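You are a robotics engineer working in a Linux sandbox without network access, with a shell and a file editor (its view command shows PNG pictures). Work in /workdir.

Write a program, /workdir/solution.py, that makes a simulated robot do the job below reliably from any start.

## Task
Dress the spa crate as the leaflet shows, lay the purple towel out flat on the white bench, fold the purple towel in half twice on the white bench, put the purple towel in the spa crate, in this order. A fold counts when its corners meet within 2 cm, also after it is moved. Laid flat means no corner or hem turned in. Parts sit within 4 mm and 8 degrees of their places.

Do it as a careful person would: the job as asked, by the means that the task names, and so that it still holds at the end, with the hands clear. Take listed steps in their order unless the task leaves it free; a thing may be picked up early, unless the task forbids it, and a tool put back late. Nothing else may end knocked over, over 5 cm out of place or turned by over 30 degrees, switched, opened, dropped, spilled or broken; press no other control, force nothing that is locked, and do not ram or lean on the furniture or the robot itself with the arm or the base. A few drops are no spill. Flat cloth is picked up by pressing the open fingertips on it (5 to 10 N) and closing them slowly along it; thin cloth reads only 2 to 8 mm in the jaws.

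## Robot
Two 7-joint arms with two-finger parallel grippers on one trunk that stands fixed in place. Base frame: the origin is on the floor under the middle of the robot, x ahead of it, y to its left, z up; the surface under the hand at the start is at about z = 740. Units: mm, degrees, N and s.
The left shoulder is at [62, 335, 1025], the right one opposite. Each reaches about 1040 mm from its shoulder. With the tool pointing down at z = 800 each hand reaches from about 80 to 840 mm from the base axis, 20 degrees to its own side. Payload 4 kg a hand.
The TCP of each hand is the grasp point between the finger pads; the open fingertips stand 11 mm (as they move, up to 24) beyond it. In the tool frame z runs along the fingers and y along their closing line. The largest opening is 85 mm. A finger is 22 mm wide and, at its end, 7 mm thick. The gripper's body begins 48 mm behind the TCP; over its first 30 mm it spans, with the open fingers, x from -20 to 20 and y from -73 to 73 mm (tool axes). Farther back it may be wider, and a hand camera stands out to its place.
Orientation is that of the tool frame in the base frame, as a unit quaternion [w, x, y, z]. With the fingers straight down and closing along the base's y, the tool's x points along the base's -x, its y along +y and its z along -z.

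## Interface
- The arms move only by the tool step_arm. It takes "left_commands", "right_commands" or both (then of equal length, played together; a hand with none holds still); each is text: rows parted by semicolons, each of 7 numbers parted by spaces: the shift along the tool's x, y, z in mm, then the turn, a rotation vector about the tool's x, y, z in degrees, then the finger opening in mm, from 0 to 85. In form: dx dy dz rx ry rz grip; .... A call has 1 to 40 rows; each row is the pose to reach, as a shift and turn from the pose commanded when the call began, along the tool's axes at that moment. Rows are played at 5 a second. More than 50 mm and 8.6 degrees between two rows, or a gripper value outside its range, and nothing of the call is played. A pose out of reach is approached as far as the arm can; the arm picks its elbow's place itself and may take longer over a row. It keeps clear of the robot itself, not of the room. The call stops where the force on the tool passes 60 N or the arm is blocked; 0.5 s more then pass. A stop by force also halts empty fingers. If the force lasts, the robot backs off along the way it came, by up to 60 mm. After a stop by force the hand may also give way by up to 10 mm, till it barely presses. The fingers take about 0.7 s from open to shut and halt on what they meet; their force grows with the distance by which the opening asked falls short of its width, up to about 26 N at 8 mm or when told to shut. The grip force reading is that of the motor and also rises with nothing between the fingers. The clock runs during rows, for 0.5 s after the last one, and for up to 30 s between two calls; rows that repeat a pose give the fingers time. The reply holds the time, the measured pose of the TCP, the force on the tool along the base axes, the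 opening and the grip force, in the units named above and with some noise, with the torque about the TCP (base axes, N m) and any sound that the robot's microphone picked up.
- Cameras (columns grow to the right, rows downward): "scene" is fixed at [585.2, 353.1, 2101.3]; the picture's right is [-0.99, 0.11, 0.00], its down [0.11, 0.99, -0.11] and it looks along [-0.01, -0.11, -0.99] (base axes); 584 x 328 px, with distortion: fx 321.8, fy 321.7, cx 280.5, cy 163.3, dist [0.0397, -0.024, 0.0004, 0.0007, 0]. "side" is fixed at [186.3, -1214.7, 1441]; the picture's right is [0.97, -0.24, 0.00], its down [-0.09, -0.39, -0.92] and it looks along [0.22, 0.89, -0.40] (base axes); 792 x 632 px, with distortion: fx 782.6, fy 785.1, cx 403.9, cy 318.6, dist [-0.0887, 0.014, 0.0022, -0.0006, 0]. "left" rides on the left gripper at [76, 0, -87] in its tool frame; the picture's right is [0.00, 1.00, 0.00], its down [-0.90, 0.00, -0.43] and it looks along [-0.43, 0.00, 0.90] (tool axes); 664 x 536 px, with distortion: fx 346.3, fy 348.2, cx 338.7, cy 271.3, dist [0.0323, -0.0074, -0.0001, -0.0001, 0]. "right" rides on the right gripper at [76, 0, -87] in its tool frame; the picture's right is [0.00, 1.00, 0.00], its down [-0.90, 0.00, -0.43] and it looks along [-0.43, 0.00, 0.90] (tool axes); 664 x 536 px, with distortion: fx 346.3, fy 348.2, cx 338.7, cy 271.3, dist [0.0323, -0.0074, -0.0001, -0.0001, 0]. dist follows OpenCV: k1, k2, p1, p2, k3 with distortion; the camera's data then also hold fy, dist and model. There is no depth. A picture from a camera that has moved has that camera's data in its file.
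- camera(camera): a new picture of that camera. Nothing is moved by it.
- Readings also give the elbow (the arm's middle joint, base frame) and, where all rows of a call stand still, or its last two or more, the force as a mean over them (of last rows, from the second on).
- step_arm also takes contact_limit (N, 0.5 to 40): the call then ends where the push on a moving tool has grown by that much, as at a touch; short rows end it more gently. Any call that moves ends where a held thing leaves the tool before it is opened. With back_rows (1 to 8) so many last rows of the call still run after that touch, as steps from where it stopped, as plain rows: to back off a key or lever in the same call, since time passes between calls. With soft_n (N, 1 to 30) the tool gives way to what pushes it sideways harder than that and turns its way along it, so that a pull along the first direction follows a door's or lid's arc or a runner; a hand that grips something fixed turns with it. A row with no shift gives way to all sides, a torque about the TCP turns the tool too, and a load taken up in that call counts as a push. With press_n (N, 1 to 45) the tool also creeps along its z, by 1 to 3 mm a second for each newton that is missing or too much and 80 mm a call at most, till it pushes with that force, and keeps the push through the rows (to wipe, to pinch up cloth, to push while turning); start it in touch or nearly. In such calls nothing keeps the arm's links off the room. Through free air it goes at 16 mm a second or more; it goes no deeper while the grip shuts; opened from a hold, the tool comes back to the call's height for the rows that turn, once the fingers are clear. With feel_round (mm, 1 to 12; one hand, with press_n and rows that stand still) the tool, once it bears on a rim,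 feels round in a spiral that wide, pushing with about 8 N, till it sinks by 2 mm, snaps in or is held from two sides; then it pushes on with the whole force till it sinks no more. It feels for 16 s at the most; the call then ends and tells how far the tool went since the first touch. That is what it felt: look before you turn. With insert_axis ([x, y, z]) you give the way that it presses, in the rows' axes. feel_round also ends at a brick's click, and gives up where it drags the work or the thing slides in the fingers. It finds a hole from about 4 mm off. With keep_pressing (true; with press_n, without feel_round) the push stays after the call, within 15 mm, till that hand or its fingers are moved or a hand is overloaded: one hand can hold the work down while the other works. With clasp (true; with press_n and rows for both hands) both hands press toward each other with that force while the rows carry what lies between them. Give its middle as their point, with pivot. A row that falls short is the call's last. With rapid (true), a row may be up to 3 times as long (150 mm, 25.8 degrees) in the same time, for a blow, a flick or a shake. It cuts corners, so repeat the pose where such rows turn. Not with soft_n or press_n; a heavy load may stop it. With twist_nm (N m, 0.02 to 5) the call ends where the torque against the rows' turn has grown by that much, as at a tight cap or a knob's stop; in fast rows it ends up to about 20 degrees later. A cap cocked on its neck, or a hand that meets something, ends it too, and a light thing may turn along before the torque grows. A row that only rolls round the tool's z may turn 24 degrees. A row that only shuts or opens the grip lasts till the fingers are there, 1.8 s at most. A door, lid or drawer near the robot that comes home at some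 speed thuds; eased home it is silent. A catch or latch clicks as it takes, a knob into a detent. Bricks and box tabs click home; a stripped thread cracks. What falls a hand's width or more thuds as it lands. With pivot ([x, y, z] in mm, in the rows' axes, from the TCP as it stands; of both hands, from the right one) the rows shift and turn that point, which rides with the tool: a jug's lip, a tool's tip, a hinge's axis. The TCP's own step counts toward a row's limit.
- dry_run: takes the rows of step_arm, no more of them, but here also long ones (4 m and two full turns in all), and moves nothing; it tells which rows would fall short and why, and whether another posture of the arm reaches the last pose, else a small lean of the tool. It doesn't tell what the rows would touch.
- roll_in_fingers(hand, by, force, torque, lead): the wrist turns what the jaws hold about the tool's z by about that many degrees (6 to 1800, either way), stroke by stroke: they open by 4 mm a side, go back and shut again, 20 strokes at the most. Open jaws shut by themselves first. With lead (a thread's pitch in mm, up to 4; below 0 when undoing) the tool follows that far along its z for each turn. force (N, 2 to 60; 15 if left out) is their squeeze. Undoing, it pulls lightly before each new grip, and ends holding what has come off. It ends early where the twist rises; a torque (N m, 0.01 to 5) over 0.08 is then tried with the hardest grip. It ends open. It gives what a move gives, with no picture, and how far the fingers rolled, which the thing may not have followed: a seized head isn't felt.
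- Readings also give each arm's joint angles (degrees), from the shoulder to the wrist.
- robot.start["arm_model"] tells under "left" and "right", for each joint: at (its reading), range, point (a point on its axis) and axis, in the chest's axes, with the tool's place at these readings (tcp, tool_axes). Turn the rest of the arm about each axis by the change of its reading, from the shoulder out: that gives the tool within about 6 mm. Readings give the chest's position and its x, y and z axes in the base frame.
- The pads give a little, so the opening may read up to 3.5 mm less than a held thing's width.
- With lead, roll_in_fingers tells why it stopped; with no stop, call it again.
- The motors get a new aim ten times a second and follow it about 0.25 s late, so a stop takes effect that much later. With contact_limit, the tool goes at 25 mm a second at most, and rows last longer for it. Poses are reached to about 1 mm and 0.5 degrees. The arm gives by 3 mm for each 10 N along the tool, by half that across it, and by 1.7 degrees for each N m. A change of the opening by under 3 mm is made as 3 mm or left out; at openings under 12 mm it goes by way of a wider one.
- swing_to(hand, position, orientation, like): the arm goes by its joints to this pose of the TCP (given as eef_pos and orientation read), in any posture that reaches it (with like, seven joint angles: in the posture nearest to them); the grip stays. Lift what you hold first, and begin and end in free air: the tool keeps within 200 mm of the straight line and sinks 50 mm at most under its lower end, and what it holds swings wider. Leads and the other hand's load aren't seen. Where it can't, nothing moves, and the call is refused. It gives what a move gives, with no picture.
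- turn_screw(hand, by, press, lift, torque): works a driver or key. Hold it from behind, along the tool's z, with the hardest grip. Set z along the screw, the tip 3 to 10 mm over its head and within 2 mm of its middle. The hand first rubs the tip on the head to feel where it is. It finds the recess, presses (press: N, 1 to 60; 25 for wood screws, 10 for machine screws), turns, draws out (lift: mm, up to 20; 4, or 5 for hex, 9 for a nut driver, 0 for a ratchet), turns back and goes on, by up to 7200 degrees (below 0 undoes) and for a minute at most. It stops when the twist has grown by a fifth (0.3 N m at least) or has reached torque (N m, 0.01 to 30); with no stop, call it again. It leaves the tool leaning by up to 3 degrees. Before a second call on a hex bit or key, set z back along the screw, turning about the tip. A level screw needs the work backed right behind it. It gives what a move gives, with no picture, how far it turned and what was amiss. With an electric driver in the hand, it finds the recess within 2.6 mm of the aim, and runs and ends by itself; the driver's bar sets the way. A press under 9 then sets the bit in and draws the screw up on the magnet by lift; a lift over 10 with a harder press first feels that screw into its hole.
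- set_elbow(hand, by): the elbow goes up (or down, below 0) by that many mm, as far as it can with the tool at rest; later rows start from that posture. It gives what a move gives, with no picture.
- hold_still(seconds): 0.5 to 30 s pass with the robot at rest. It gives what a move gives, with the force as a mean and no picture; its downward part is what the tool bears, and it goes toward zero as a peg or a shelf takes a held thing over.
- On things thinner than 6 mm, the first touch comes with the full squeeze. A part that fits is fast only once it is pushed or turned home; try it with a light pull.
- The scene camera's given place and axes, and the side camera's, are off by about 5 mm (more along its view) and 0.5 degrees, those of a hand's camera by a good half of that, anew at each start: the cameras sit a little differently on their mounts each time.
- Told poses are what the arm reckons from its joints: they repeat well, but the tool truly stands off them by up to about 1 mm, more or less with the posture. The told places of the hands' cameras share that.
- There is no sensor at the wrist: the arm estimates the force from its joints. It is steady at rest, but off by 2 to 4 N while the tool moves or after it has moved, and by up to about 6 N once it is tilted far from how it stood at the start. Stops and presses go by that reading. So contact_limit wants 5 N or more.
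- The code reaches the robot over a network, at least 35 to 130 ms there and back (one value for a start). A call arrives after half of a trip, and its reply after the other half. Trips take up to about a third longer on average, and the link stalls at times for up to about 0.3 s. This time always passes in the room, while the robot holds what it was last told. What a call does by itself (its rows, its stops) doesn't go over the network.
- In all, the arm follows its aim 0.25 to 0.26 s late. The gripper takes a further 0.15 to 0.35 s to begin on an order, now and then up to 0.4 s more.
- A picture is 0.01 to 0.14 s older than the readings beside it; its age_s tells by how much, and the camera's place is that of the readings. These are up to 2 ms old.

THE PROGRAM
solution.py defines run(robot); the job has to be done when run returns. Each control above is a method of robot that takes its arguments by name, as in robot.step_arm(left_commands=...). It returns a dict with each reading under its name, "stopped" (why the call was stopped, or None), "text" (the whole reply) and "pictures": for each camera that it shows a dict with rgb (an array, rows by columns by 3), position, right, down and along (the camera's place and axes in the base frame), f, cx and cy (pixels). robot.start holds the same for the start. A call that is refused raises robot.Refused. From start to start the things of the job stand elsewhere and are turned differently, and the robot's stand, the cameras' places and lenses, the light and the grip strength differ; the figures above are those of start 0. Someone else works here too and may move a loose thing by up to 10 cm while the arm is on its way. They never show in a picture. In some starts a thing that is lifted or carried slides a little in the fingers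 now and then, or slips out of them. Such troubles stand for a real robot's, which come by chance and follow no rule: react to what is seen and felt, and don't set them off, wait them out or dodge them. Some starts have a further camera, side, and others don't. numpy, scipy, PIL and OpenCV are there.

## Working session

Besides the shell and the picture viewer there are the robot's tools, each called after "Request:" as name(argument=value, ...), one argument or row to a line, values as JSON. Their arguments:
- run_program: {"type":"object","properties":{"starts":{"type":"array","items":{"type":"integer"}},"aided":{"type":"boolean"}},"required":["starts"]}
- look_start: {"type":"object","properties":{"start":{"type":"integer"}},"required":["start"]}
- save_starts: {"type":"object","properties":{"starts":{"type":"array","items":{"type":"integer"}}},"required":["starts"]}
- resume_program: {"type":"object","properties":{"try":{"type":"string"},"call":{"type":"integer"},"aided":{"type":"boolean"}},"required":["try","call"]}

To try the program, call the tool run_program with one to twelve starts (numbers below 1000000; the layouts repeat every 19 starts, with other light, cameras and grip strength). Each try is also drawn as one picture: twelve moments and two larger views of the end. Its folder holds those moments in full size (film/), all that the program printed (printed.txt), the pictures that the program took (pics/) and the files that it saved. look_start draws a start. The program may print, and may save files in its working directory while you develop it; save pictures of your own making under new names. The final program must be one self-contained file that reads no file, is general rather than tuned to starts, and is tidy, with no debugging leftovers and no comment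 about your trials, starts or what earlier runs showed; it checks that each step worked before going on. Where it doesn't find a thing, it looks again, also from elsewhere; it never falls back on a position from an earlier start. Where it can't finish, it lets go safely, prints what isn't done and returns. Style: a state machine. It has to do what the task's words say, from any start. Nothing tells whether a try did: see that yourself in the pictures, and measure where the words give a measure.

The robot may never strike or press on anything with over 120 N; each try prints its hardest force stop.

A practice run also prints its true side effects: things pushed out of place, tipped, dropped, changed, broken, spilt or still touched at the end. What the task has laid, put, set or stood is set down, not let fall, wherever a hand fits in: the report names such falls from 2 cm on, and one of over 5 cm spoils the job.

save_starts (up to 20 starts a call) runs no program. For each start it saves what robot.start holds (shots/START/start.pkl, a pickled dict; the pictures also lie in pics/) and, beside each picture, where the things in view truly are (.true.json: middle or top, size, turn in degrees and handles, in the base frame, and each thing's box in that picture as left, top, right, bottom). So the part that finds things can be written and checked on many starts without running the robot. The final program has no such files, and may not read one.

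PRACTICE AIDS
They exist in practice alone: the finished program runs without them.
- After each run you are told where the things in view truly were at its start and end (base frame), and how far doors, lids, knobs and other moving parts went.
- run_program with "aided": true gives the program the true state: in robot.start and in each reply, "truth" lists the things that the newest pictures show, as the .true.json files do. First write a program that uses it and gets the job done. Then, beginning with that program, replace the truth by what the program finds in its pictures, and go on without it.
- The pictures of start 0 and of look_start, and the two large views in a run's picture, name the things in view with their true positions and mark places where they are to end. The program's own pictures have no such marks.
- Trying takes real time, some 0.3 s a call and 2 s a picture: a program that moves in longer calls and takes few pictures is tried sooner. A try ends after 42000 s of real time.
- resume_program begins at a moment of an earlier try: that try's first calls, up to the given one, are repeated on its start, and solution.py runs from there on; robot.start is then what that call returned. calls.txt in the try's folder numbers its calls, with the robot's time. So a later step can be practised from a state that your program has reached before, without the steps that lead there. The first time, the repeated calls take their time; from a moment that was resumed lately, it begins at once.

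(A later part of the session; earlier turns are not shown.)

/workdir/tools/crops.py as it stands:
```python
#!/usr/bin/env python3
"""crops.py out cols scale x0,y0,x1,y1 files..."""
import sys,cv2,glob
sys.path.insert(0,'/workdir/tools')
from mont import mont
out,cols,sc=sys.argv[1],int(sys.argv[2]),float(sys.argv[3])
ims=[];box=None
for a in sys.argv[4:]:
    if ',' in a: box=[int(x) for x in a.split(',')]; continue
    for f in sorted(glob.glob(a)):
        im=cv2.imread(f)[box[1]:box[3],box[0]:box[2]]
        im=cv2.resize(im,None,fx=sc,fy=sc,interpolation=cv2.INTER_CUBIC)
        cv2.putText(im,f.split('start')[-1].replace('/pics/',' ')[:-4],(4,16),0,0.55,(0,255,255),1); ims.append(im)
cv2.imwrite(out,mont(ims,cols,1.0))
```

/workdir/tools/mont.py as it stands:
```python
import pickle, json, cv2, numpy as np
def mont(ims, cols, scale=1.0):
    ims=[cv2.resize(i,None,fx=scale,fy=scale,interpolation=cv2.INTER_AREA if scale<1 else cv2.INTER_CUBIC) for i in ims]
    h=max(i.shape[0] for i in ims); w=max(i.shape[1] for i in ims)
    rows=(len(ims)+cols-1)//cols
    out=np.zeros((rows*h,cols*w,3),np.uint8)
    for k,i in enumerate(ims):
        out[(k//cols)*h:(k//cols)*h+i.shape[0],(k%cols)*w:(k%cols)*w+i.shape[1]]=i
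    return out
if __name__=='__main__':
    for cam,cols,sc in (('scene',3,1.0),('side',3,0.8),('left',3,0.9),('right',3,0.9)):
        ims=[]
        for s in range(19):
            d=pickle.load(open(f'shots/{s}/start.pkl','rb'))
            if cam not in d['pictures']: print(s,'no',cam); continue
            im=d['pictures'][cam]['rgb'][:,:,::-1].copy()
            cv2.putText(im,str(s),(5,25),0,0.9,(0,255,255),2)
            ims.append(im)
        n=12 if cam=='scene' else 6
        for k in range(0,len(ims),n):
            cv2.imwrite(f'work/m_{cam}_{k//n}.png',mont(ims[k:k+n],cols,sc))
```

Request:
run_program(
  starts=[9,11,14,1,0,3,6,8,13,15],
  aided=true,
)

```text
start 9: the program ran to its end; ended at 121 s after 61 calls; force stops 0; side effects: none; picture: runs/009_start9/film.png
truly, at the start (base frame, mm): spa crate middle [583.0, 104.0, 758.0], turned -162.0 degrees; citrus lotion bottle middle [582.0, -335.0, 795.0], turned 45.0 degrees; bath salts jar middle [307.0, -133.0, 774.0], turned 136.0 degrees; guest soap middle [487.0, -143.0, 782.0], turned 59.0 degrees; red votive candle middle [796.0, -135.0, 765.0], turned 148.0 degrees; yellow clip bow middle [658.0, -160.0, 761.0], turned -77.0 degrees; purple towel middle [612.0, 439.0, 762.0], its own corners [[518.0, 379.0, 745.0], [625.0, 362.0, 745.0], [746.0, 364.0, 743.0], [544.0, 397.0, 800.0]], 26% lying open; white bench top [588.0, 190.0, 740.0], turned -90.0 degrees; spa crate top [554.0, 95.0, 745.0], turned -162.0 degrees; spa goods board middle [588.0, -163.0, 753.0], turned -91.0 degrees
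truly, at the end (base frame, mm): spa crate middle [580.0, 102.0, 758.0], turned -162.0 degrees; citrus lotion bottle middle [582.0, -335.0, 795.0], turned 45.0 degrees; bath salts jar middle [307.0, -133.0, 774.0], turned 136.0 degrees; guest soap middle [487.0, -143.0, 782.0], turned 59.0 degrees; red votive candle middle [796.0, -135.0, 765.0], turned 148.0 degrees; yellow clip bow middle [465.0, 110.0, 775.0], turned -61.0 degrees; purple towel middle [612.0, 439.0, 762.0], its own corners [[518.0, 379.0, 745.0], [625.0, 362.0, 745.0], [746.0, 364.0, 743.0], [544.0, 397.0, 800.0]], 26% lying open; white bench top [588.0, 190.0, 740.0], turned -90.0 degrees; spa crate top [551.0, 92.0, 745.0], turned -162.0 degrees; spa goods board middle [589.0, -163.0, 753.0], turned -91.0 degrees; spa crate leaflet middle [899.0, 171.0, 873.0], turned -90.0 degrees

start 11: the program ran to its end; ended at 111 s after 71 calls; force stops 0; side effects: none; picture: runs/009_start11/film.png
truly, at the start (base frame, mm): spa crate middle [596.0, 105.0, 758.0], turned -180.0 degrees; citrus lotion bottle middle [809.0, -254.0, 795.0], turned -109.0 degrees; bath salts jar middle [656.0, -223.0, 782.0], turned -93.0 degrees; guest soap middle [506.0, -350.0, 774.0], turned 148.0 degrees; red votive candle middle [557.0, -243.0, 773.0], turned -154.0 degrees; yellow clip bow middle [588.0, -139.0, 761.0], turned -178.0 degrees; purple towel middle [640.0, 449.0, 762.0], its own corners [[521.0, 425.0, 746.0], [608.0, 371.0, 747.0], [755.0, 327.0, 747.0], [558.0, 469.0, 798.0]], 26% lying open; white bench top [588.0, 190.0, 740.0], turned -90.0 degrees; spa crate top [566.0, 105.0, 745.0], turned -180.0 degrees; spa goods board middle [578.0, -179.0, 753.0], turned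 -93.0 degrees; spa crate leaflet middle [876.0, 78.0, 873.0], turned -97.0 degrees
truly, at the end (base frame, mm): spa crate middle [597.0, 105.0, 758.0], turned -179.0 degrees; citrus lotion bottle middle [809.0, -254.0, 795.0], turned -109.0 degrees; bath salts jar middle [656.0, -223.0, 782.0], turned -93.0 degrees; guest soap middle [506.0, -350.0, 774.0], turned 148.0 degrees; red votive candle middle [557.0, -244.0, 773.0], turned -154.0 degrees; yellow clip bow middle [495.0, 232.0, 801.0], turned -180.0 degrees; purple towel middle [640.0, 449.0, 762.0], its own corners [[521.0, 425.0, 746.0], [608.0, 371.0, 747.0], [755.0, 327.0, 747.0], [558.0, 469.0, 798.0]], 26% lying open; white bench top [588.0, 190.0, 740.0], turned -90.0 degrees; spa crate top [566.0, 104.0, 745.0], turned -179.0 degrees; spa crate leaflet middle [876.0, 78.0, 873.0], turned -97.0 degrees

start 14: the program ran to its end; ended at 98 s after 58 calls; force stops 0; side effects: none; picture: runs/009_start14/film.png
truly, at the start (base frame, mm): spa crate middle [576.0, 109.0, 758.0], turned -113.0 degrees; citrus lotion bottle middle [344.0, -47.0, 795.0], turned 90.0 degrees; bath salts jar middle [626.0, -197.0, 782.0], turned -70.0 degrees; guest soap middle [528.0, -132.0, 782.0], turned 77.0 degrees; red votive candle middle [829.0, -180.0, 765.0], turned -45.0 degrees; yellow clip bow middle [418.0, -224.0, 753.0], turned 14.0 degrees; purple towel middle [558.0, 421.0, 761.0], its own corners [[448.0, 383.0, 745.0], [545.0, 341.0, 745.0], [692.0, 325.0, 743.0], [469.0, 436.0, 799.0]], 27% lying open; white bench top [588.0, 190.0, 740.0], turned -90.0 degrees; spa crate top [564.0, 81.0, 745.0], turned -113.0 degrees; spa goods board middle [583.0, -180.0, 753.0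], turned -90.0 degrees
truly, at the end (base frame, mm): spa crate middle [575.0, 110.0, 758.0], turned -114.0 degrees; citrus lotion bottle middle [344.0, -47.0, 795.0], turned 90.0 degrees; bath salts jar middle [626.0, -197.0, 782.0], turned -70.0 degrees; guest soap middle [528.0, -132.0, 782.0], turned 77.0 degrees; red votive candle middle [829.0, -180.0, 765.0], turned -45.0 degrees; yellow clip bow middle [417.0, 69.0, 799.0], turned -112.0 degrees; purple towel middle [558.0, 421.0, 761.0], its own corners [[448.0, 383.0, 745.0], [545.0, 341.0, 745.0], [692.0, 325.0, 743.0], [469.0, 436.0, 799.0]], 27% lying open; white bench top [588.0, 190.0, 740.0], turned -90.0 degrees; spa crate top [562.0, 82.0, 745.0], turned -114.0 degrees; spa goods board middle [583.0, -180.0, 753.0], turned -90.0 degrees

start 1: the program ran to its end; ended at 114 s after 73 calls; force stops 0; side effects: none; picture: runs/009_start1/film.png
truly, at the start (base frame, mm): spa crate middle [498.0, 94.0, 758.0], turned 95.0 degrees; citrus lotion bottle middle [818.0, -87.0, 795.0], turned 10.0 degrees; bath salts jar middle [661.0, -314.0, 774.0], turned -65.0 degrees; guest soap middle [423.0, -134.0, 779.0], turned 36.0 degrees; red votive candle middle [723.0, -12.0, 765.0], turned 146.0 degrees; yellow clip bow middle [450.0, -218.0, 761.0], turned -7.0 degrees; purple towel middle [600.0, 444.0, 760.0], its own corners [[485.0, 409.0, 745.0], [581.0, 363.0, 746.0], [748.0, 367.0, 748.0], [516.0, 456.0, 783.0]], 28% lying open; white bench top [588.0, 190.0, 740.0], turned -90.0 degrees; spa crate top [496.0, 124.0, 745.0], turned 95.0 degrees; tulle frill middle [339.0, -638.0, 971.0]; tulle frill middle [337.0, -670.0, 975.0]; lilac gift bag back handle middle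 [545.0, -727.0, 1002.0], turned -91.0 degrees; lilac gift bag front handle middle [510.0, -736.0, 997.0], turned -89.0 degrees; fern gift bag back handle middle [317.0, -650.0, 1009.0], turned -90.0 degrees; peony gift bag back handle middle [472.0, -755.0, 1022.0], turned -92.0 degrees; bottle cap middle [442.0, -730.0, 914.0], turned -80.0 degrees
truly, at the end (base frame, mm): spa crate middle [497.0, 94.0, 758.0], turned 95.0 degrees; citrus lotion bottle middle [818.0, -87.0, 795.0], turned 10.0 degrees; bath salts jar middle [661.0, -314.0, 774.0], turned -65.0 degrees; guest soap middle [423.0, -134.0, 779.0], turned 38.0 degrees; red votive candle middle [723.0, -12.0, 765.0], turned 146.0 degrees; yellow clip bow middle [616.0, 211.0, 799.0], turned 95.0 degrees; purple towel middle [600.0, 444.0, 760.0], its own corners [[485.0, 409.0, 745.0], [581.0, 363.0, 746.0], [748.0, 367.0, 748.0], [516.0, 456.0, 783.0]], 28% lying open; white bench top [588.0, 190.0, 740.0], turned -90.0 degrees; spa crate top [494.0, 124.0, 745.0], turned 95.0 degrees; spa crate leaflet middle [881.0, 249.0, 873.0], turned -89.0 degrees; spa goods board middle [554.0, -170.0, 753.0], turned -94.0 degrees

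start 0: the program ran to its end; ended at 110 s after 61 calls; force stops 0; side effects: none; picture: runs/009_start0/film.png
truly, at the start (base frame, mm): spa crate middle [465.0, 143.0, 758.0], turned 110.0 degrees; citrus lotion bottle middle [389.0, -158.0, 795.0], turned -134.0 degrees; bath salts jar middle [537.0, -316.0, 774.0], turned -156.0 degrees; guest soap middle [604.0, -182.0, 782.0], turned -92.0 degrees; red votive candle middle [814.0, -5.0, 765.0], turned 92.0 degrees; yellow clip bow middle [713.0, -162.0, 761.0], turned 162.0 degrees; purple towel middle [573.0, 425.0, 761.0], its own corners [[469.0, 380.0, 745.0], [573.0, 347.0, 745.0], [685.0, 324.0, 746.0], [488.0, 408.0, 794.0]], 28% lying open; white bench top [588.0, 190.0, 740.0], turned -90.0 degrees; spa crate top [455.0, 171.0, 745.0], turned 110.0 degrees; spa crate leaflet middle [875.0, 261.0, 873.0], turned -84.0 degrees
truly, at the end (base frame, mm): spa crate middle [465.0, 143.0, 758.0], turned 110.0 degrees; citrus lotion bottle middle [389.0, -158.0, 795.0], turned -134.0 degrees; bath salts jar middle [537.0, -316.0, 774.0], turned -156.0 degrees; guest soap middle [604.0, -182.0, 782.0], turned -92.0 degrees; red votive candle middle [814.0, -5.0, 765.0], turned 92.0 degrees; yellow clip bow middle [713.0, -162.0, 761.0], turned 162.0 degrees; purple towel middle [461.0, 661.0, 753.0], its own corners [[455.0, 495.0, 745.0], [605.0, 576.0, 762.0], [248.0, 755.0, 747.0], [462.0, 784.0, 743.0]], 42% lying open; white bench top [588.0, 190.0, 740.0], turned -90.0 degrees; spa crate top [455.0, 171.0, 745.0], turned 110.0 degrees; spa goods board middle [635.0, -180.0, 753.0], turned -94.0 degrees

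start 3: the program ran to its end; ended at 111 s after 56 calls; force stops 0; side effects: none; picture: runs/009_start3/film.png
truly, at the start (base frame, mm): spa crate middle [651.0, 79.0, 758.0], turned 90.0 degrees; citrus lotion bottle middle [755.0, -160.0, 795.0], turned 143.0 degrees; bath salts jar middle [494.0, -299.0, 763.0], turned 7.0 degrees; guest soap middle [390.0, 45.0, 774.0], turned -88.0 degrees; red votive candle middle [713.0, -283.0, 765.0], turned 96.0 degrees; yellow clip bow middle [446.0, -121.0, 761.0], turned -153.0 degrees; purple towel middle [633.0, 405.0, 759.0], its own corners [[519.0, 386.0, 745.0], [604.0, 336.0, 744.0], [734.0, 266.0, 743.0], [549.0, 428.0, 800.0]], 29% lying open; white bench top [588.0, 190.0, 740.0], turned -90.0 degrees; spa crate top [651.0, 109.0, 745.0], turned 90.0 degrees; spa goods board middle [492.0, -172.0, 753.0], turned -80.0 degrees
truly, at the end (base frame, mm): spa crate middle [651.0, 79.0, 758.0], turned 90.0 degrees; citrus lotion bottle middle [755.0, -160.0, 795.0], turned 143.0 degrees; bath salts jar middle [494.0, -299.0, 763.0], turned 7.0 degrees; guest soap middle [390.0, 45.0, 774.0], turned -88.0 degrees; red votive candle middle [713.0, -283.0, 765.0], turned 96.0 degrees; yellow clip bow middle [446.0, -121.0, 761.0], turned -153.0 degrees; purple towel middle [302.0, 490.0, 750.0], its own corners [[409.0, 284.0, 747.0], [254.0, 337.0, 763.0], [253.0, 743.0, 749.0], [398.0, 524.0, 745.0]], 43% lying open; white bench top [588.0, 190.0, 740.0], turned -90.0 degrees; spa crate top [651.0, 109.0, 745.0], turned 90.0 degrees; spa goods board middle [492.0, -172.0, 753.0], turned -80.0 degrees

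start 6: the program ran to its end; ended at 153 s after 57 calls; force stops 0; side effects: none; picture: runs/009_start6/film.png
truly, at the start (base frame, mm): spa crate middle [567.0, 72.0, 758.0], turned 86.0 degrees; citrus lotion bottle middle [577.0, -231.0, 803.0], turned 145.0 degrees; bath salts jar middle [707.0, -215.0, 782.0], turned -74.0 degrees; guest soap middle [717.0, -339.0, 774.0], turned 52.0 degrees; red votive candle middle [496.0, -279.0, 765.0], turned -77.0 degrees; yellow clip bow middle [828.0, -115.0, 753.0], turned 54.0 degrees; purple towel middle [601.0, 453.0, 761.0], its own corners [[499.0, 402.0, 745.0], [607.0, 373.0, 747.0], [726.0, 360.0, 747.0], [523.0, 429.0, 789.0]], 28% lying open; white bench top [588.0, 190.0, 740.0], turned -90.0 degrees; spa crate top [570.0, 102.0, 745.0], turned 86.0 degrees; tulle frill middle [339.0, -638.0, 971.0]; tulle frill middle [338.0, -669.0, 975.0]; fern gift bag back handle middle [317.0, -650.0, 1009.0], turned -90.0 degrees; lilac gift bag back handle middle [545.0, -727.0, 1002.0], turned -91.0 degrees; peony gift bag back handle middle [472.0, -755.0, 1022.0], turned -92.0 degrees; lilac gift bag front handle middle [510.0, -736.0, 997.0], turned -89.0 degrees; lilac gift bow middle [492.0, -754.0, 1000.0], turned -89.0 degrees
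truly, at the end (base frame, mm): spa crate middle [567.0, 72.0, 758.0], turned 86.0 degrees; citrus lotion bottle middle [577.0, -231.0, 803.0], turned 145.0 degrees; bath salts jar middle [707.0, -215.0, 782.0], turned -74.0 degrees; guest soap middle [717.0, -339.0, 774.0], turned 52.0 degrees; red votive candle middle [496.0, -279.0, 765.0], turned -77.0 degrees; yellow clip bow middle [828.0, -115.0, 753.0], turned 54.0 degrees; purple towel middle [339.0, 539.0, 747.0], its own corners [[370.0, 308.0, 743.0], [236.0, 347.0, 745.0], [238.0, 761.0, 743.0], [503.0, 701.0, 744.0]], 79% lying open; white bench top [588.0, 190.0, 740.0], turned -90.0 degrees; spa crate top [570.0, 102.0, 745.0], turned 86.0 degrees; spa goods board middle [662.0, -163.0, 753.0], turned -87.0 degrees

start 8: the program ran to its end; ended at 116 s after 59 calls; force stops 0; side effects: none; picture: runs/009_start8/film.png
truly, at the start (base frame, mm): spa crate middle [499.0, 97.0, 758.0], turned -168.0 degrees; citrus lotion bottle middle [772.0, -220.0, 795.0], turned -117.0 degrees; bath salts jar middle [371.0, -160.0, 774.0], turned -128.0 degrees; guest soap middle [643.0, -95.0, 774.0], turned -12.0 degrees; red votive candle middle [587.0, -321.0, 760.0], turned -7.0 degrees; yellow clip bow middle [669.0, -173.0, 761.0], turned 85.0 degrees; purple towel middle [621.0, 445.0, 760.0], its own corners [[511.0, 452.0, 743.0], [581.0, 376.0, 747.0], [682.0, 303.0, 743.0], [550.0, 483.0, 803.0]], 26% lying open; white bench top [588.0, 190.0, 740.0], turned -90.0 degrees; spa crate top [469.0, 91.0, 745.0], turned -168.0 degrees; tulle frill middle [339.0, -638.0, 971.0]; lilac gift bag back handle middle [545.0, -727.0, 1002.0], turned -91.0 degrees; lilac gift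 bag front handle middle [510.0, -736.0, 997.0], turned -89.0 degrees; tulle frill middle [337.0, -670.0, 975.0]; fern gift bag back handle middle [317.0, -650.0, 1009.0], turned -90.0 degrees; peony gift bag back handle middle [472.0, -755.0, 1022.0], turned -92.0 degrees; lilac gift bow middle [492.0, -754.0, 1000.0], turned -89.0 degrees
truly, at the end (base frame, mm): spa crate middle [499.0, 97.0, 758.0], turned -168.0 degrees; citrus lotion bottle middle [772.0, -220.0, 795.0], turned -117.0 degrees; bath salts jar middle [371.0, -160.0, 774.0], turned -128.0 degrees; guest soap middle [643.0, -95.0, 774.0], turned -12.0 degrees; red votive candle middle [587.0, -321.0, 760.0], turned -7.0 degrees; yellow clip bow middle [669.0, -173.0, 761.0], turned 85.0 degrees; purple towel middle [420.0, 378.0, 752.0], its own corners [[408.0, 308.0, 743.0], [266.0, 326.0, 753.0], [558.0, 271.0, 743.0], [581.0, 518.0, 743.0]], 47% lying open; white bench top [588.0, 190.0, 740.0], turned -90.0 degrees; spa crate top [469.0, 91.0, 745.0], turned -168.0 degrees; spa goods board middle [583.0, -204.0, 753.0], turned -99.0 degrees

start 13: the program ran to its end; ended at 163 s after 79 calls; force stops 0; side effects: none; picture: runs/009_start13/film.png
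truly, at the start (base frame, mm): spa crate middle [438.0, 106.0, 758.0], turned 150.0 degrees; citrus lotion bottle middle [676.0, -143.0, 803.0], turned -93.0 degrees; bath salts jar middle [780.0, -297.0, 774.0], turned -167.0 degrees; guest soap middle [429.0, -221.0, 774.0], turned -79.0 degrees; red votive candle middle [583.0, -347.0, 765.0], turned -174.0 degrees; yellow clip bow middle [789.0, -156.0, 753.0], turned -46.0 degrees; purple towel middle [623.0, 454.0, 762.0], its own corners [[538.0, 374.0, 746.0], [651.0, 383.0, 744.0], [772.0, 407.0, 747.0], [551.0, 434.0, 776.0]], 28% lying open; white bench top [588.0, 190.0, 740.0], turned -90.0 degrees; spa crate top [412.0, 122.0, 745.0], turned 150.0 degrees; tulle frill middle [339.0, -638.0, 971.0]; fern gift bag back handle middle [317.0, -650.0, 1009.0], turned -90.0 degrees; peony gift bag back handle middle [472.0, -755.0, 1022.0], turned -92.0 degrees; tulle frill middle [337.0, -670.0, 975.0]; lilac gift bag back handle middle [545.0, -727.0, 1002.0], turned -91.0 degrees; lilac gift bag front handle middle [510.0, -736.0, 997.0], turned -89.0 degrees; lilac gift bow middle [492.0, -754.0, 1000.0], turned -89.0 degrees
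truly, at the end (base frame, mm): spa crate middle [438.0, 106.0, 758.0], turned 150.0 degrees; citrus lotion bottle middle [676.0, -143.0, 803.0], turned -93.0 degrees; bath salts jar middle [780.0, -297.0, 774.0], turned -167.0 degrees; guest soap middle [429.0, -221.0, 774.0], turned -79.0 degrees; red votive candle middle [583.0, -347.0, 765.0], turned -174.0 degrees; yellow clip bow middle [789.0, -156.0, 753.0], turned -46.0 degrees; purple towel middle [396.0, 674.0, 752.0], its own corners [[441.0, 781.0, 763.0], [446.0, 793.0, 744.0], [455.0, 770.0, 749.0], [446.0, 767.0, 743.0]], 27% lying open; white bench top [588.0, 190.0, 740.0], turned -90.0 degrees; spa crate top [412.0, 122.0, 745.0], turned 150.0 degrees; spa goods board middle [628.0, -170.0, 753.0], turned -93.0 degrees

start 15: the program ran to its end; ended at 121 s after 62 calls; force stops 0; side effects: none; picture: runs/009_start15/film.png
truly, at the start (base frame, mm): spa crate middle [540.0, 124.0, 758.0], turned 170.0 degrees; citrus lotion bottle middle [709.0, -228.0, 803.0], turned 46.0 degrees; bath salts jar middle [508.0, -293.0, 774.0], turned -170.0 degrees; guest soap middle [589.0, -115.0, 782.0], turned -39.0 degrees; red votive candle middle [671.0, -59.0, 760.0], turned -178.0 degrees; yellow clip bow middle [497.0, -109.0, 761.0], turned 1.0 degrees; purple towel middle [601.0, 403.0, 761.0], its own corners [[495.0, 362.0, 745.0], [597.0, 324.0, 745.0], [706.0, 294.0, 748.0], [519.0, 389.0, 801.0]], 28% lying open; white bench top [588.0, 190.0, 740.0], turned -90.0 degrees; spa crate top [510.0, 130.0, 745.0], turned 170.0 degrees; tulle frill middle [339.0, -638.0, 971.0]; lilac gift bag back handle middle [545.0, -727.0, 1002.0], turned -91.0 degrees; lilac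 gift bag front handle middle [510.0, -736.0, 997.0], turned -89.0 degrees; fern gift bag back handle middle [317.0, -650.0, 1009.0], turned -90.0 degrees; peony gift bag back handle middle [472.0, -755.0, 1022.0], turned -92.0 degrees; tulle frill middle [337.0, -670.0, 975.0]; lilac gift bow middle [492.0, -754.0, 1000.0], turned -89.0 degrees
truly, at the end (base frame, mm): spa crate middle [540.0, 124.0, 758.0], turned 170.0 degrees; citrus lotion bottle middle [709.0, -228.0, 803.0], turned 46.0 degrees; bath salts jar middle [508.0, -293.0, 774.0], turned -170.0 degrees; guest soap middle [589.0, -115.0, 782.0], turned -39.0 degrees; red votive candle middle [671.0, -59.0, 760.0], turned -178.0 degrees; yellow clip bow middle [497.0, -109.0, 761.0], turned 1.0 degrees; purple towel middle [461.0, 668.0, 752.0], its own corners [[484.0, 510.0, 746.0], [447.0, 596.0, 743.0], [249.0, 752.0, 754.0], [386.0, 773.0, 745.0]], 40% lying open; white bench top [588.0, 190.0, 740.0], turned -90.0 degrees; spa crate top [510.0, 130.0, 745.0], turned 170.0 degrees; spa goods board middle [601.0, -163.0, 753.0], turned -93.0 degrees
```

```bash
cd /workdir; for s in 11 14 9 1; do echo == $s; grep -v "^show\|^left\|^right\|^chest\|^time\|^ease\|^crate\|shown" runs/009_start$s/log.txt | sed 's/  */ /g; s/ t[0-9]* r / /; s/\.0\b//g' | cut -c1-150 | awk 'NR>3' | head -38; done
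```

```text
== 11
 bow around [588, -139, 761] -178 80
half [ 587.4 -136.1 772.3] F [0.9 2.2 2.4] open 58.3 8.1 
shut [ 588. -135.7 773. ] F [-0.3 1.5 3.7] open 50 42.7 
 bow held [588, -141, 761] -179 80
lifted [ 587.7 -136.8 881.3] F [ 0.8 0.8 -2.3] open 50 42.7 
 bow lifted [588, -142, 870] -179 80
grasp [ 0.2 10.2 7.1]
goal 0 [492. 232. 811.] [np.float64(44.200117514550215), np.float64(-53.87926425252709)]
 bow above [490, 230, 825] -174 3
 bow aligned [492, 232, 825] -174 3
push [493.6 224.2 818.2] F [ 1.9 0.2 -1.1] open 78.5 44.5 
push [493.5 224.4 815. ] F [ 1.7 0. -0.2] open 78.5 45.2 
push [493.6 224.6 812.2] F [1.3 0.1 0.3] open 78.5 45.2 
 bow push [493, 232, 809] -174 3
push [493.8 225. 810.5] F [1.3 0.5 3.2] open 78.5 45.1 
push [493.8 224.9 810.4] F [1.2 0.3 6. ] open 78.5 44.9 
push [493.9 224.9 810.4] F [-0.1 -1.2 9.8] open 78.5 44.9 
 bow push [493, 233, 808] -175 3
push [494.1 224.9 810.3] F [-1.3 -2.7 13.7] open 78.5 45 
push [494.4 225.2 810.4] F [-2.5 -4.3 17.7] open 78.5 44.9 
push [494.7 225.4 810.3] F [-3.8 -5.8 21.3] open 78.5 44.7 
 bow push [494, 233, 808] -175 3
push [494.6 228. 809.4] F [-3.1 -2.8 22.1] open 78.5 44.9 
push [494.5 229.7 808.5] F [-4.1 -1.4 24.5] open 78.5 44.5 
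push [494.9 230.7 807.9] F [-4. -0.6 26. ] open 78.5 44.8 
 bow push [494, 240, 806] -175 14
 bow pushed [494, 240, 806] -175 14
 bow released [494, 240, 804] -179 16
press [493.7 239.9 862.8] F [ 1.2 -0.5 2.3] open 0 35.8 
press [493.9 239.9 862.7] F [ 1.2 -0.5 5.1] open 0 36.3 
press [494.7 240.5 862.5] F [ 1.5 -1. 7.7] open 0 36.6 
press [495.3 241. 862.1] F [ 1.9 -0.4 11.3] open 0 35.3 
press [495.2 241.2 862. ] F [ 2.1 -0.1 14.1] open 0 34.8 
press [495.8 241.8 862. ] F [ 2.6 0. 16.1] open 0 34.9 
press [496.2 242.1 861.8] F [ 2.7 0.3 20.1] open 0 34.8 
press [496.8 242.8 861.7] F [ 3.2 0.8 23.5] open 0 34.7 
press [496.9 243.4 861.7] F [ 3.4 0.5 26.4] open 0 34.4 
press [496.7 244.1 861.5] F [ 3.5 1.6 28.9] open 0 34.7 
== 14
 bow around [418, -224, 753] 14 80
half [ 418.7 -224.9 763.1] F [-2.2 1.2 7.2] open 60.8 10.5 
shut [ 418.7 -224.9 764. ] F [-1.5 0.4 8.3] open 54.2 19.5 
 bow held [418, -221, 753] 13 80
lifted [ 417.5 -224.3 872.5] F [-1.8 0.2 -0.8] open 54.2 19.1 
 bow lifted [417, -220, 861] 13 80
grasp [-0.5 10.6 6.2]
goal 0 [418. 63. 811.] [np.float64(49.22262808712827), np.float64(50.04006858900583)]
 bow above [421, 62, 828] -113 1
 bow aligned [418, 63, 828] -112 1
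felt t=74.2 real=254 right [423.8, 65.8, 797.7] F [-2.2, 1, 2.1] open 78.7 21.6 q [42, 52, 11, 77, -31, 66, -40] sw 6 the right tool went since the fi
g: 78.7
the right tool went since the first touch: [-0.6, 5.6, -0.4]
heard: snap
stopped in row 10 (right hand): it sank and bears again, or is held from two sides; the commanded pose is now the measured one
 bow pushed [417, 69, 799] -112 0
 bow released [417, 69, 799] -112 0
press [417. 68.3 858.1] F [0.4 0.2 1.7] open 0 12 
press [417.1 68.4 858. ] F [-1.2 -0.9 6. ] open 0 12.3 
press [417.1 68.4 857.9] F [-1.1 -2. 10.8] open 0 11.9 
press [417.1 68.4 857.8] F [-2.5 -3.1 16.1] open 0 11.8 
press [417.2 68.4 857.8] F [-3.7 -4.8 21.1] open 0 12.1 
press [417.2 68.5 857.7] F [-4.9 -6.2 26. ] open 0 11.7 
press [417.3 68.5 857.7] F [-6.3 -7.6 31.5] open 0 12.4 
press [417.3 68.6 857.7] F [-7.5 -9.2 36.7] open 0 11.9 
 bow pressed [417, 69, 799] -112 0
== 9
 bow around [658, -160, 761] -77 80
half [ 658.1 -159.9 769.8] F [-0.8 1.4 3.4] open 60.4 15.9 
shut [ 658.4 -159.7 770.1] F [-0.7 0.5 4.2] open 50.8 39.1 
 bow held [663, -159, 761] -78 80
lifted [ 658.6 -160. 880. ] F [0.2 1.3 1.2] open 50.8 39 
 bow lifted [663, -159, 871] -77 80
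grasp [-0. 8.1 6. ]
goal 0 [445. 193. 811.] [np.float64(64.23121130221277), np.float64(-14.882182863399294)]
 short right [447. 185. 827.] 64.54322347777511 [ 80. 65. 94. 84. 95. -96. -175.] 78
refused it found no way there; nothing moved
 stopped out of reach
 bow above [463, 117, 928] -80 40
 bow aligned [463, 119, 928] -80 40
felt t=82.4 real=306 right [464.9, 116.3, 850.2] F [0.8, -1.5, -0.4] open 50.4 36.1 q [80, 72, 90, 90, 88, -91, -170] sw 78
.1]
 bow pushed [464, 119, 842] -76 43
 bow released [467, 113, 776] -61 45
 short right [434. 141. 886.] 45.48117470442362 [ 80. 71. 100. 85. 89. -101. -176.] 87
press [467.2 112.8 834.6] F [0.8 1.5 1.2] open 0 33.5 
press [466.9 112.8 831.4] F [-0.1 0.9 0.9] open 0 33.8 
press [467.1 113.1 828.2] F [-0.6 0.7 0.3] open 0 34 
press [468.1 113.6 827.5] F [0.5 0.3 2.8] open 0 33.6 
press [468.3 114.3 826.2] F [ 1.7 -1.6 6.2] open 0 33.8 
press [469.1 115. 825.7] F [ 1.9 -0.3 9.1] open 0 33.8 
press [469.8 115.5 824.6] F [ 2.4 0.1 10.7] open 0 33.4 
press [470.2 115.7 824.1] F [ 2.7 1.8 12.9] open 0 34.1 
press [471.3 116.3 822.7] F [ 2.6 1.8 15.7] open 0 33.3 
press [472.4 116.9 821.9] F [ 3.2 2.5 19. ] open 0 33.8 
 bow pressed [465, 110, 775] -61 46
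== 1
 bow around [450, -218, 761] -7 80
half [ 451.3 -215.7 771.1] F [-3.5 -1.3 5.7] open 59.5 8.4 
shut [ 451.6 -215.9 771.8] F [-3.1 -2.1 5.9] open 53.6 22.7 
 bow held [451, -214, 761] -8 80
lifted [ 450.6 -215.1 879.7] F [-2.3 1. -1.2] open 53.6 22.2 
 bow lifted [451, -214, 869] -8 80
grasp [-0.2 10.3 3. ]
goal 0 [616. 209. 811.] [np.float64(23.842152897211918), np.float64(-83.55888480860267)]
 bow above [613, 208, 828] 95 1
 bow aligned [616, 209, 828] 95 1
push [608.5 209.1 815. ] F [-2.6 2.2 0.1] open 78.7 25 
push [608.5 209.1 812. ] F [-3.2 0.2 -0.1] open 78.7 25.3 
push [608.5 209. 809. ] F [-1. -0.9 -0.1] open 78.7 24.3 
 bow push [616, 210, 812] 95 1
push [608.9 208.4 806.1] F [-0.7 0.1 0.5] open 78.7 24.7 
push [609. 208.3 805.6] F [-0.4 -0.6 3.3] open 78.7 24.9 
push [608.3 208.4 799.7] F [-1.2 -0.5 -0.3] open 78.7 24.2 
 bow push [615, 209, 803] 95 1
push [608. 208.7 796.5] F [-2.1 -1. -0.2] open 78.7 24.8 
push [608. 209.1 795.7] F [-3.4 -0.7 2.8] open 78.7 25.3 
push [608. 209.2 795.6] F [-5.5 -2. 6.5] open 78.7 25 
 bow push [616, 210, 799] 95 0
push [608. 209.3 795.6] F [-5.7 -1.2 9.1] open 78.7 24.2 
push [608. 209.5 795.6] F [-7.1 -2.6 12.5] open 78.7 24.9 
push [608.4 209.5 795.3] F [-8.5 -3.9 15.8] open 78.7 25 
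 bow push [616, 210, 799] 95 0
 bow pushed [616, 210, 799] 95 0
 bow released [616, 211, 799] 95 0
 short right [616. 211. 868.] -33.778146982953274 [40. 74. -3. 3. -2. 96. 46.] -33
refused it found no way there; nothing moved
 stopped out of reach
press [609. 176.6 895.1] F [-1.3 0. 0.7] open 0 19.4 
press [608.2 176.4 891.4] F [-1. -0.7 0.9] open 0 19.2 
press [608.5 176.5 888.8] F [-1.3 0.3 0.4] open 0 19.2 
press [608.4 176.4 885.9] F [-2.4 1.6 -0.2] open 0 19.5 
press [608.3 176.2 883.1] F [-2.5 0.9 -0.2] open 0 19.4 
press [608.4 176.5 880. ] F [-1.5 1.2 0.8] open 0 19.7 
press [608.6 176.3 877.2] F [-2.6 2.4 0.3] open 0 19 
```

```bash
cd /workdir; grep shown runs/009_start11/log.txt runs/009_start1/log.txt | cut -d: -f2; ls runs/009_start1/pics/*.png | xargs -n1 basename | tr '\n' ' '; python3 tools/crops.py work/a.png 6 1.25 200,150,480,420 'runs/009_start1/pics/0[1-4]*_left.png' 'runs/009_start11/pics/0[1-4]*_left.png' 'runs/009_start14/pics/0[1-4]*_left.png' 200,200,480,470 'runs/009_start1/pics/0[4-5]*_right.png' 'runs/009_start11/pics/0[4-5]*_right.png'
```

```text
   bow shown -135 [520.0, -60.0, 949.0] -136.0 0
   bow shown -180 [519.0, -59.0, 950.0] 179.0 0
   bow shown 0 [520.0, -59.0, 950.0] -1.0 0
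   bow shown 45 [520.0, -59.0, 949.0] 47.0 2
   bow shown 90 [518.0, -59.0, 948.0] 92.0 2
   bow shown -135 [521.0, -60.0, 950.0] -136.0 0
   bow shown -180 [520.0, -60.0, 950.0] 179.0 0
   bow shown 0 [520.0, -59.0, 949.0] -1.0 0
   bow shown 45 [520.0, -60.0, 951.0] 45.0 0
   bow shown 90 [521.0, -61.0, 950.0] 89.0 1
000_left.png 000_right.png 000_scene.png 000_side.png 006_right.png 008_right.png 011_right.png 016_right.png 018_right.png 023_left.png 026_left.png 029_left.png 031_left.png 033_left.png 037_right.png 040_right.png 042_right.png 048_right.png 052_right.png 057_right.png 062_right.png 063_right.png 066_right.png 069_right.png 071_right.png 089_right.png 
```

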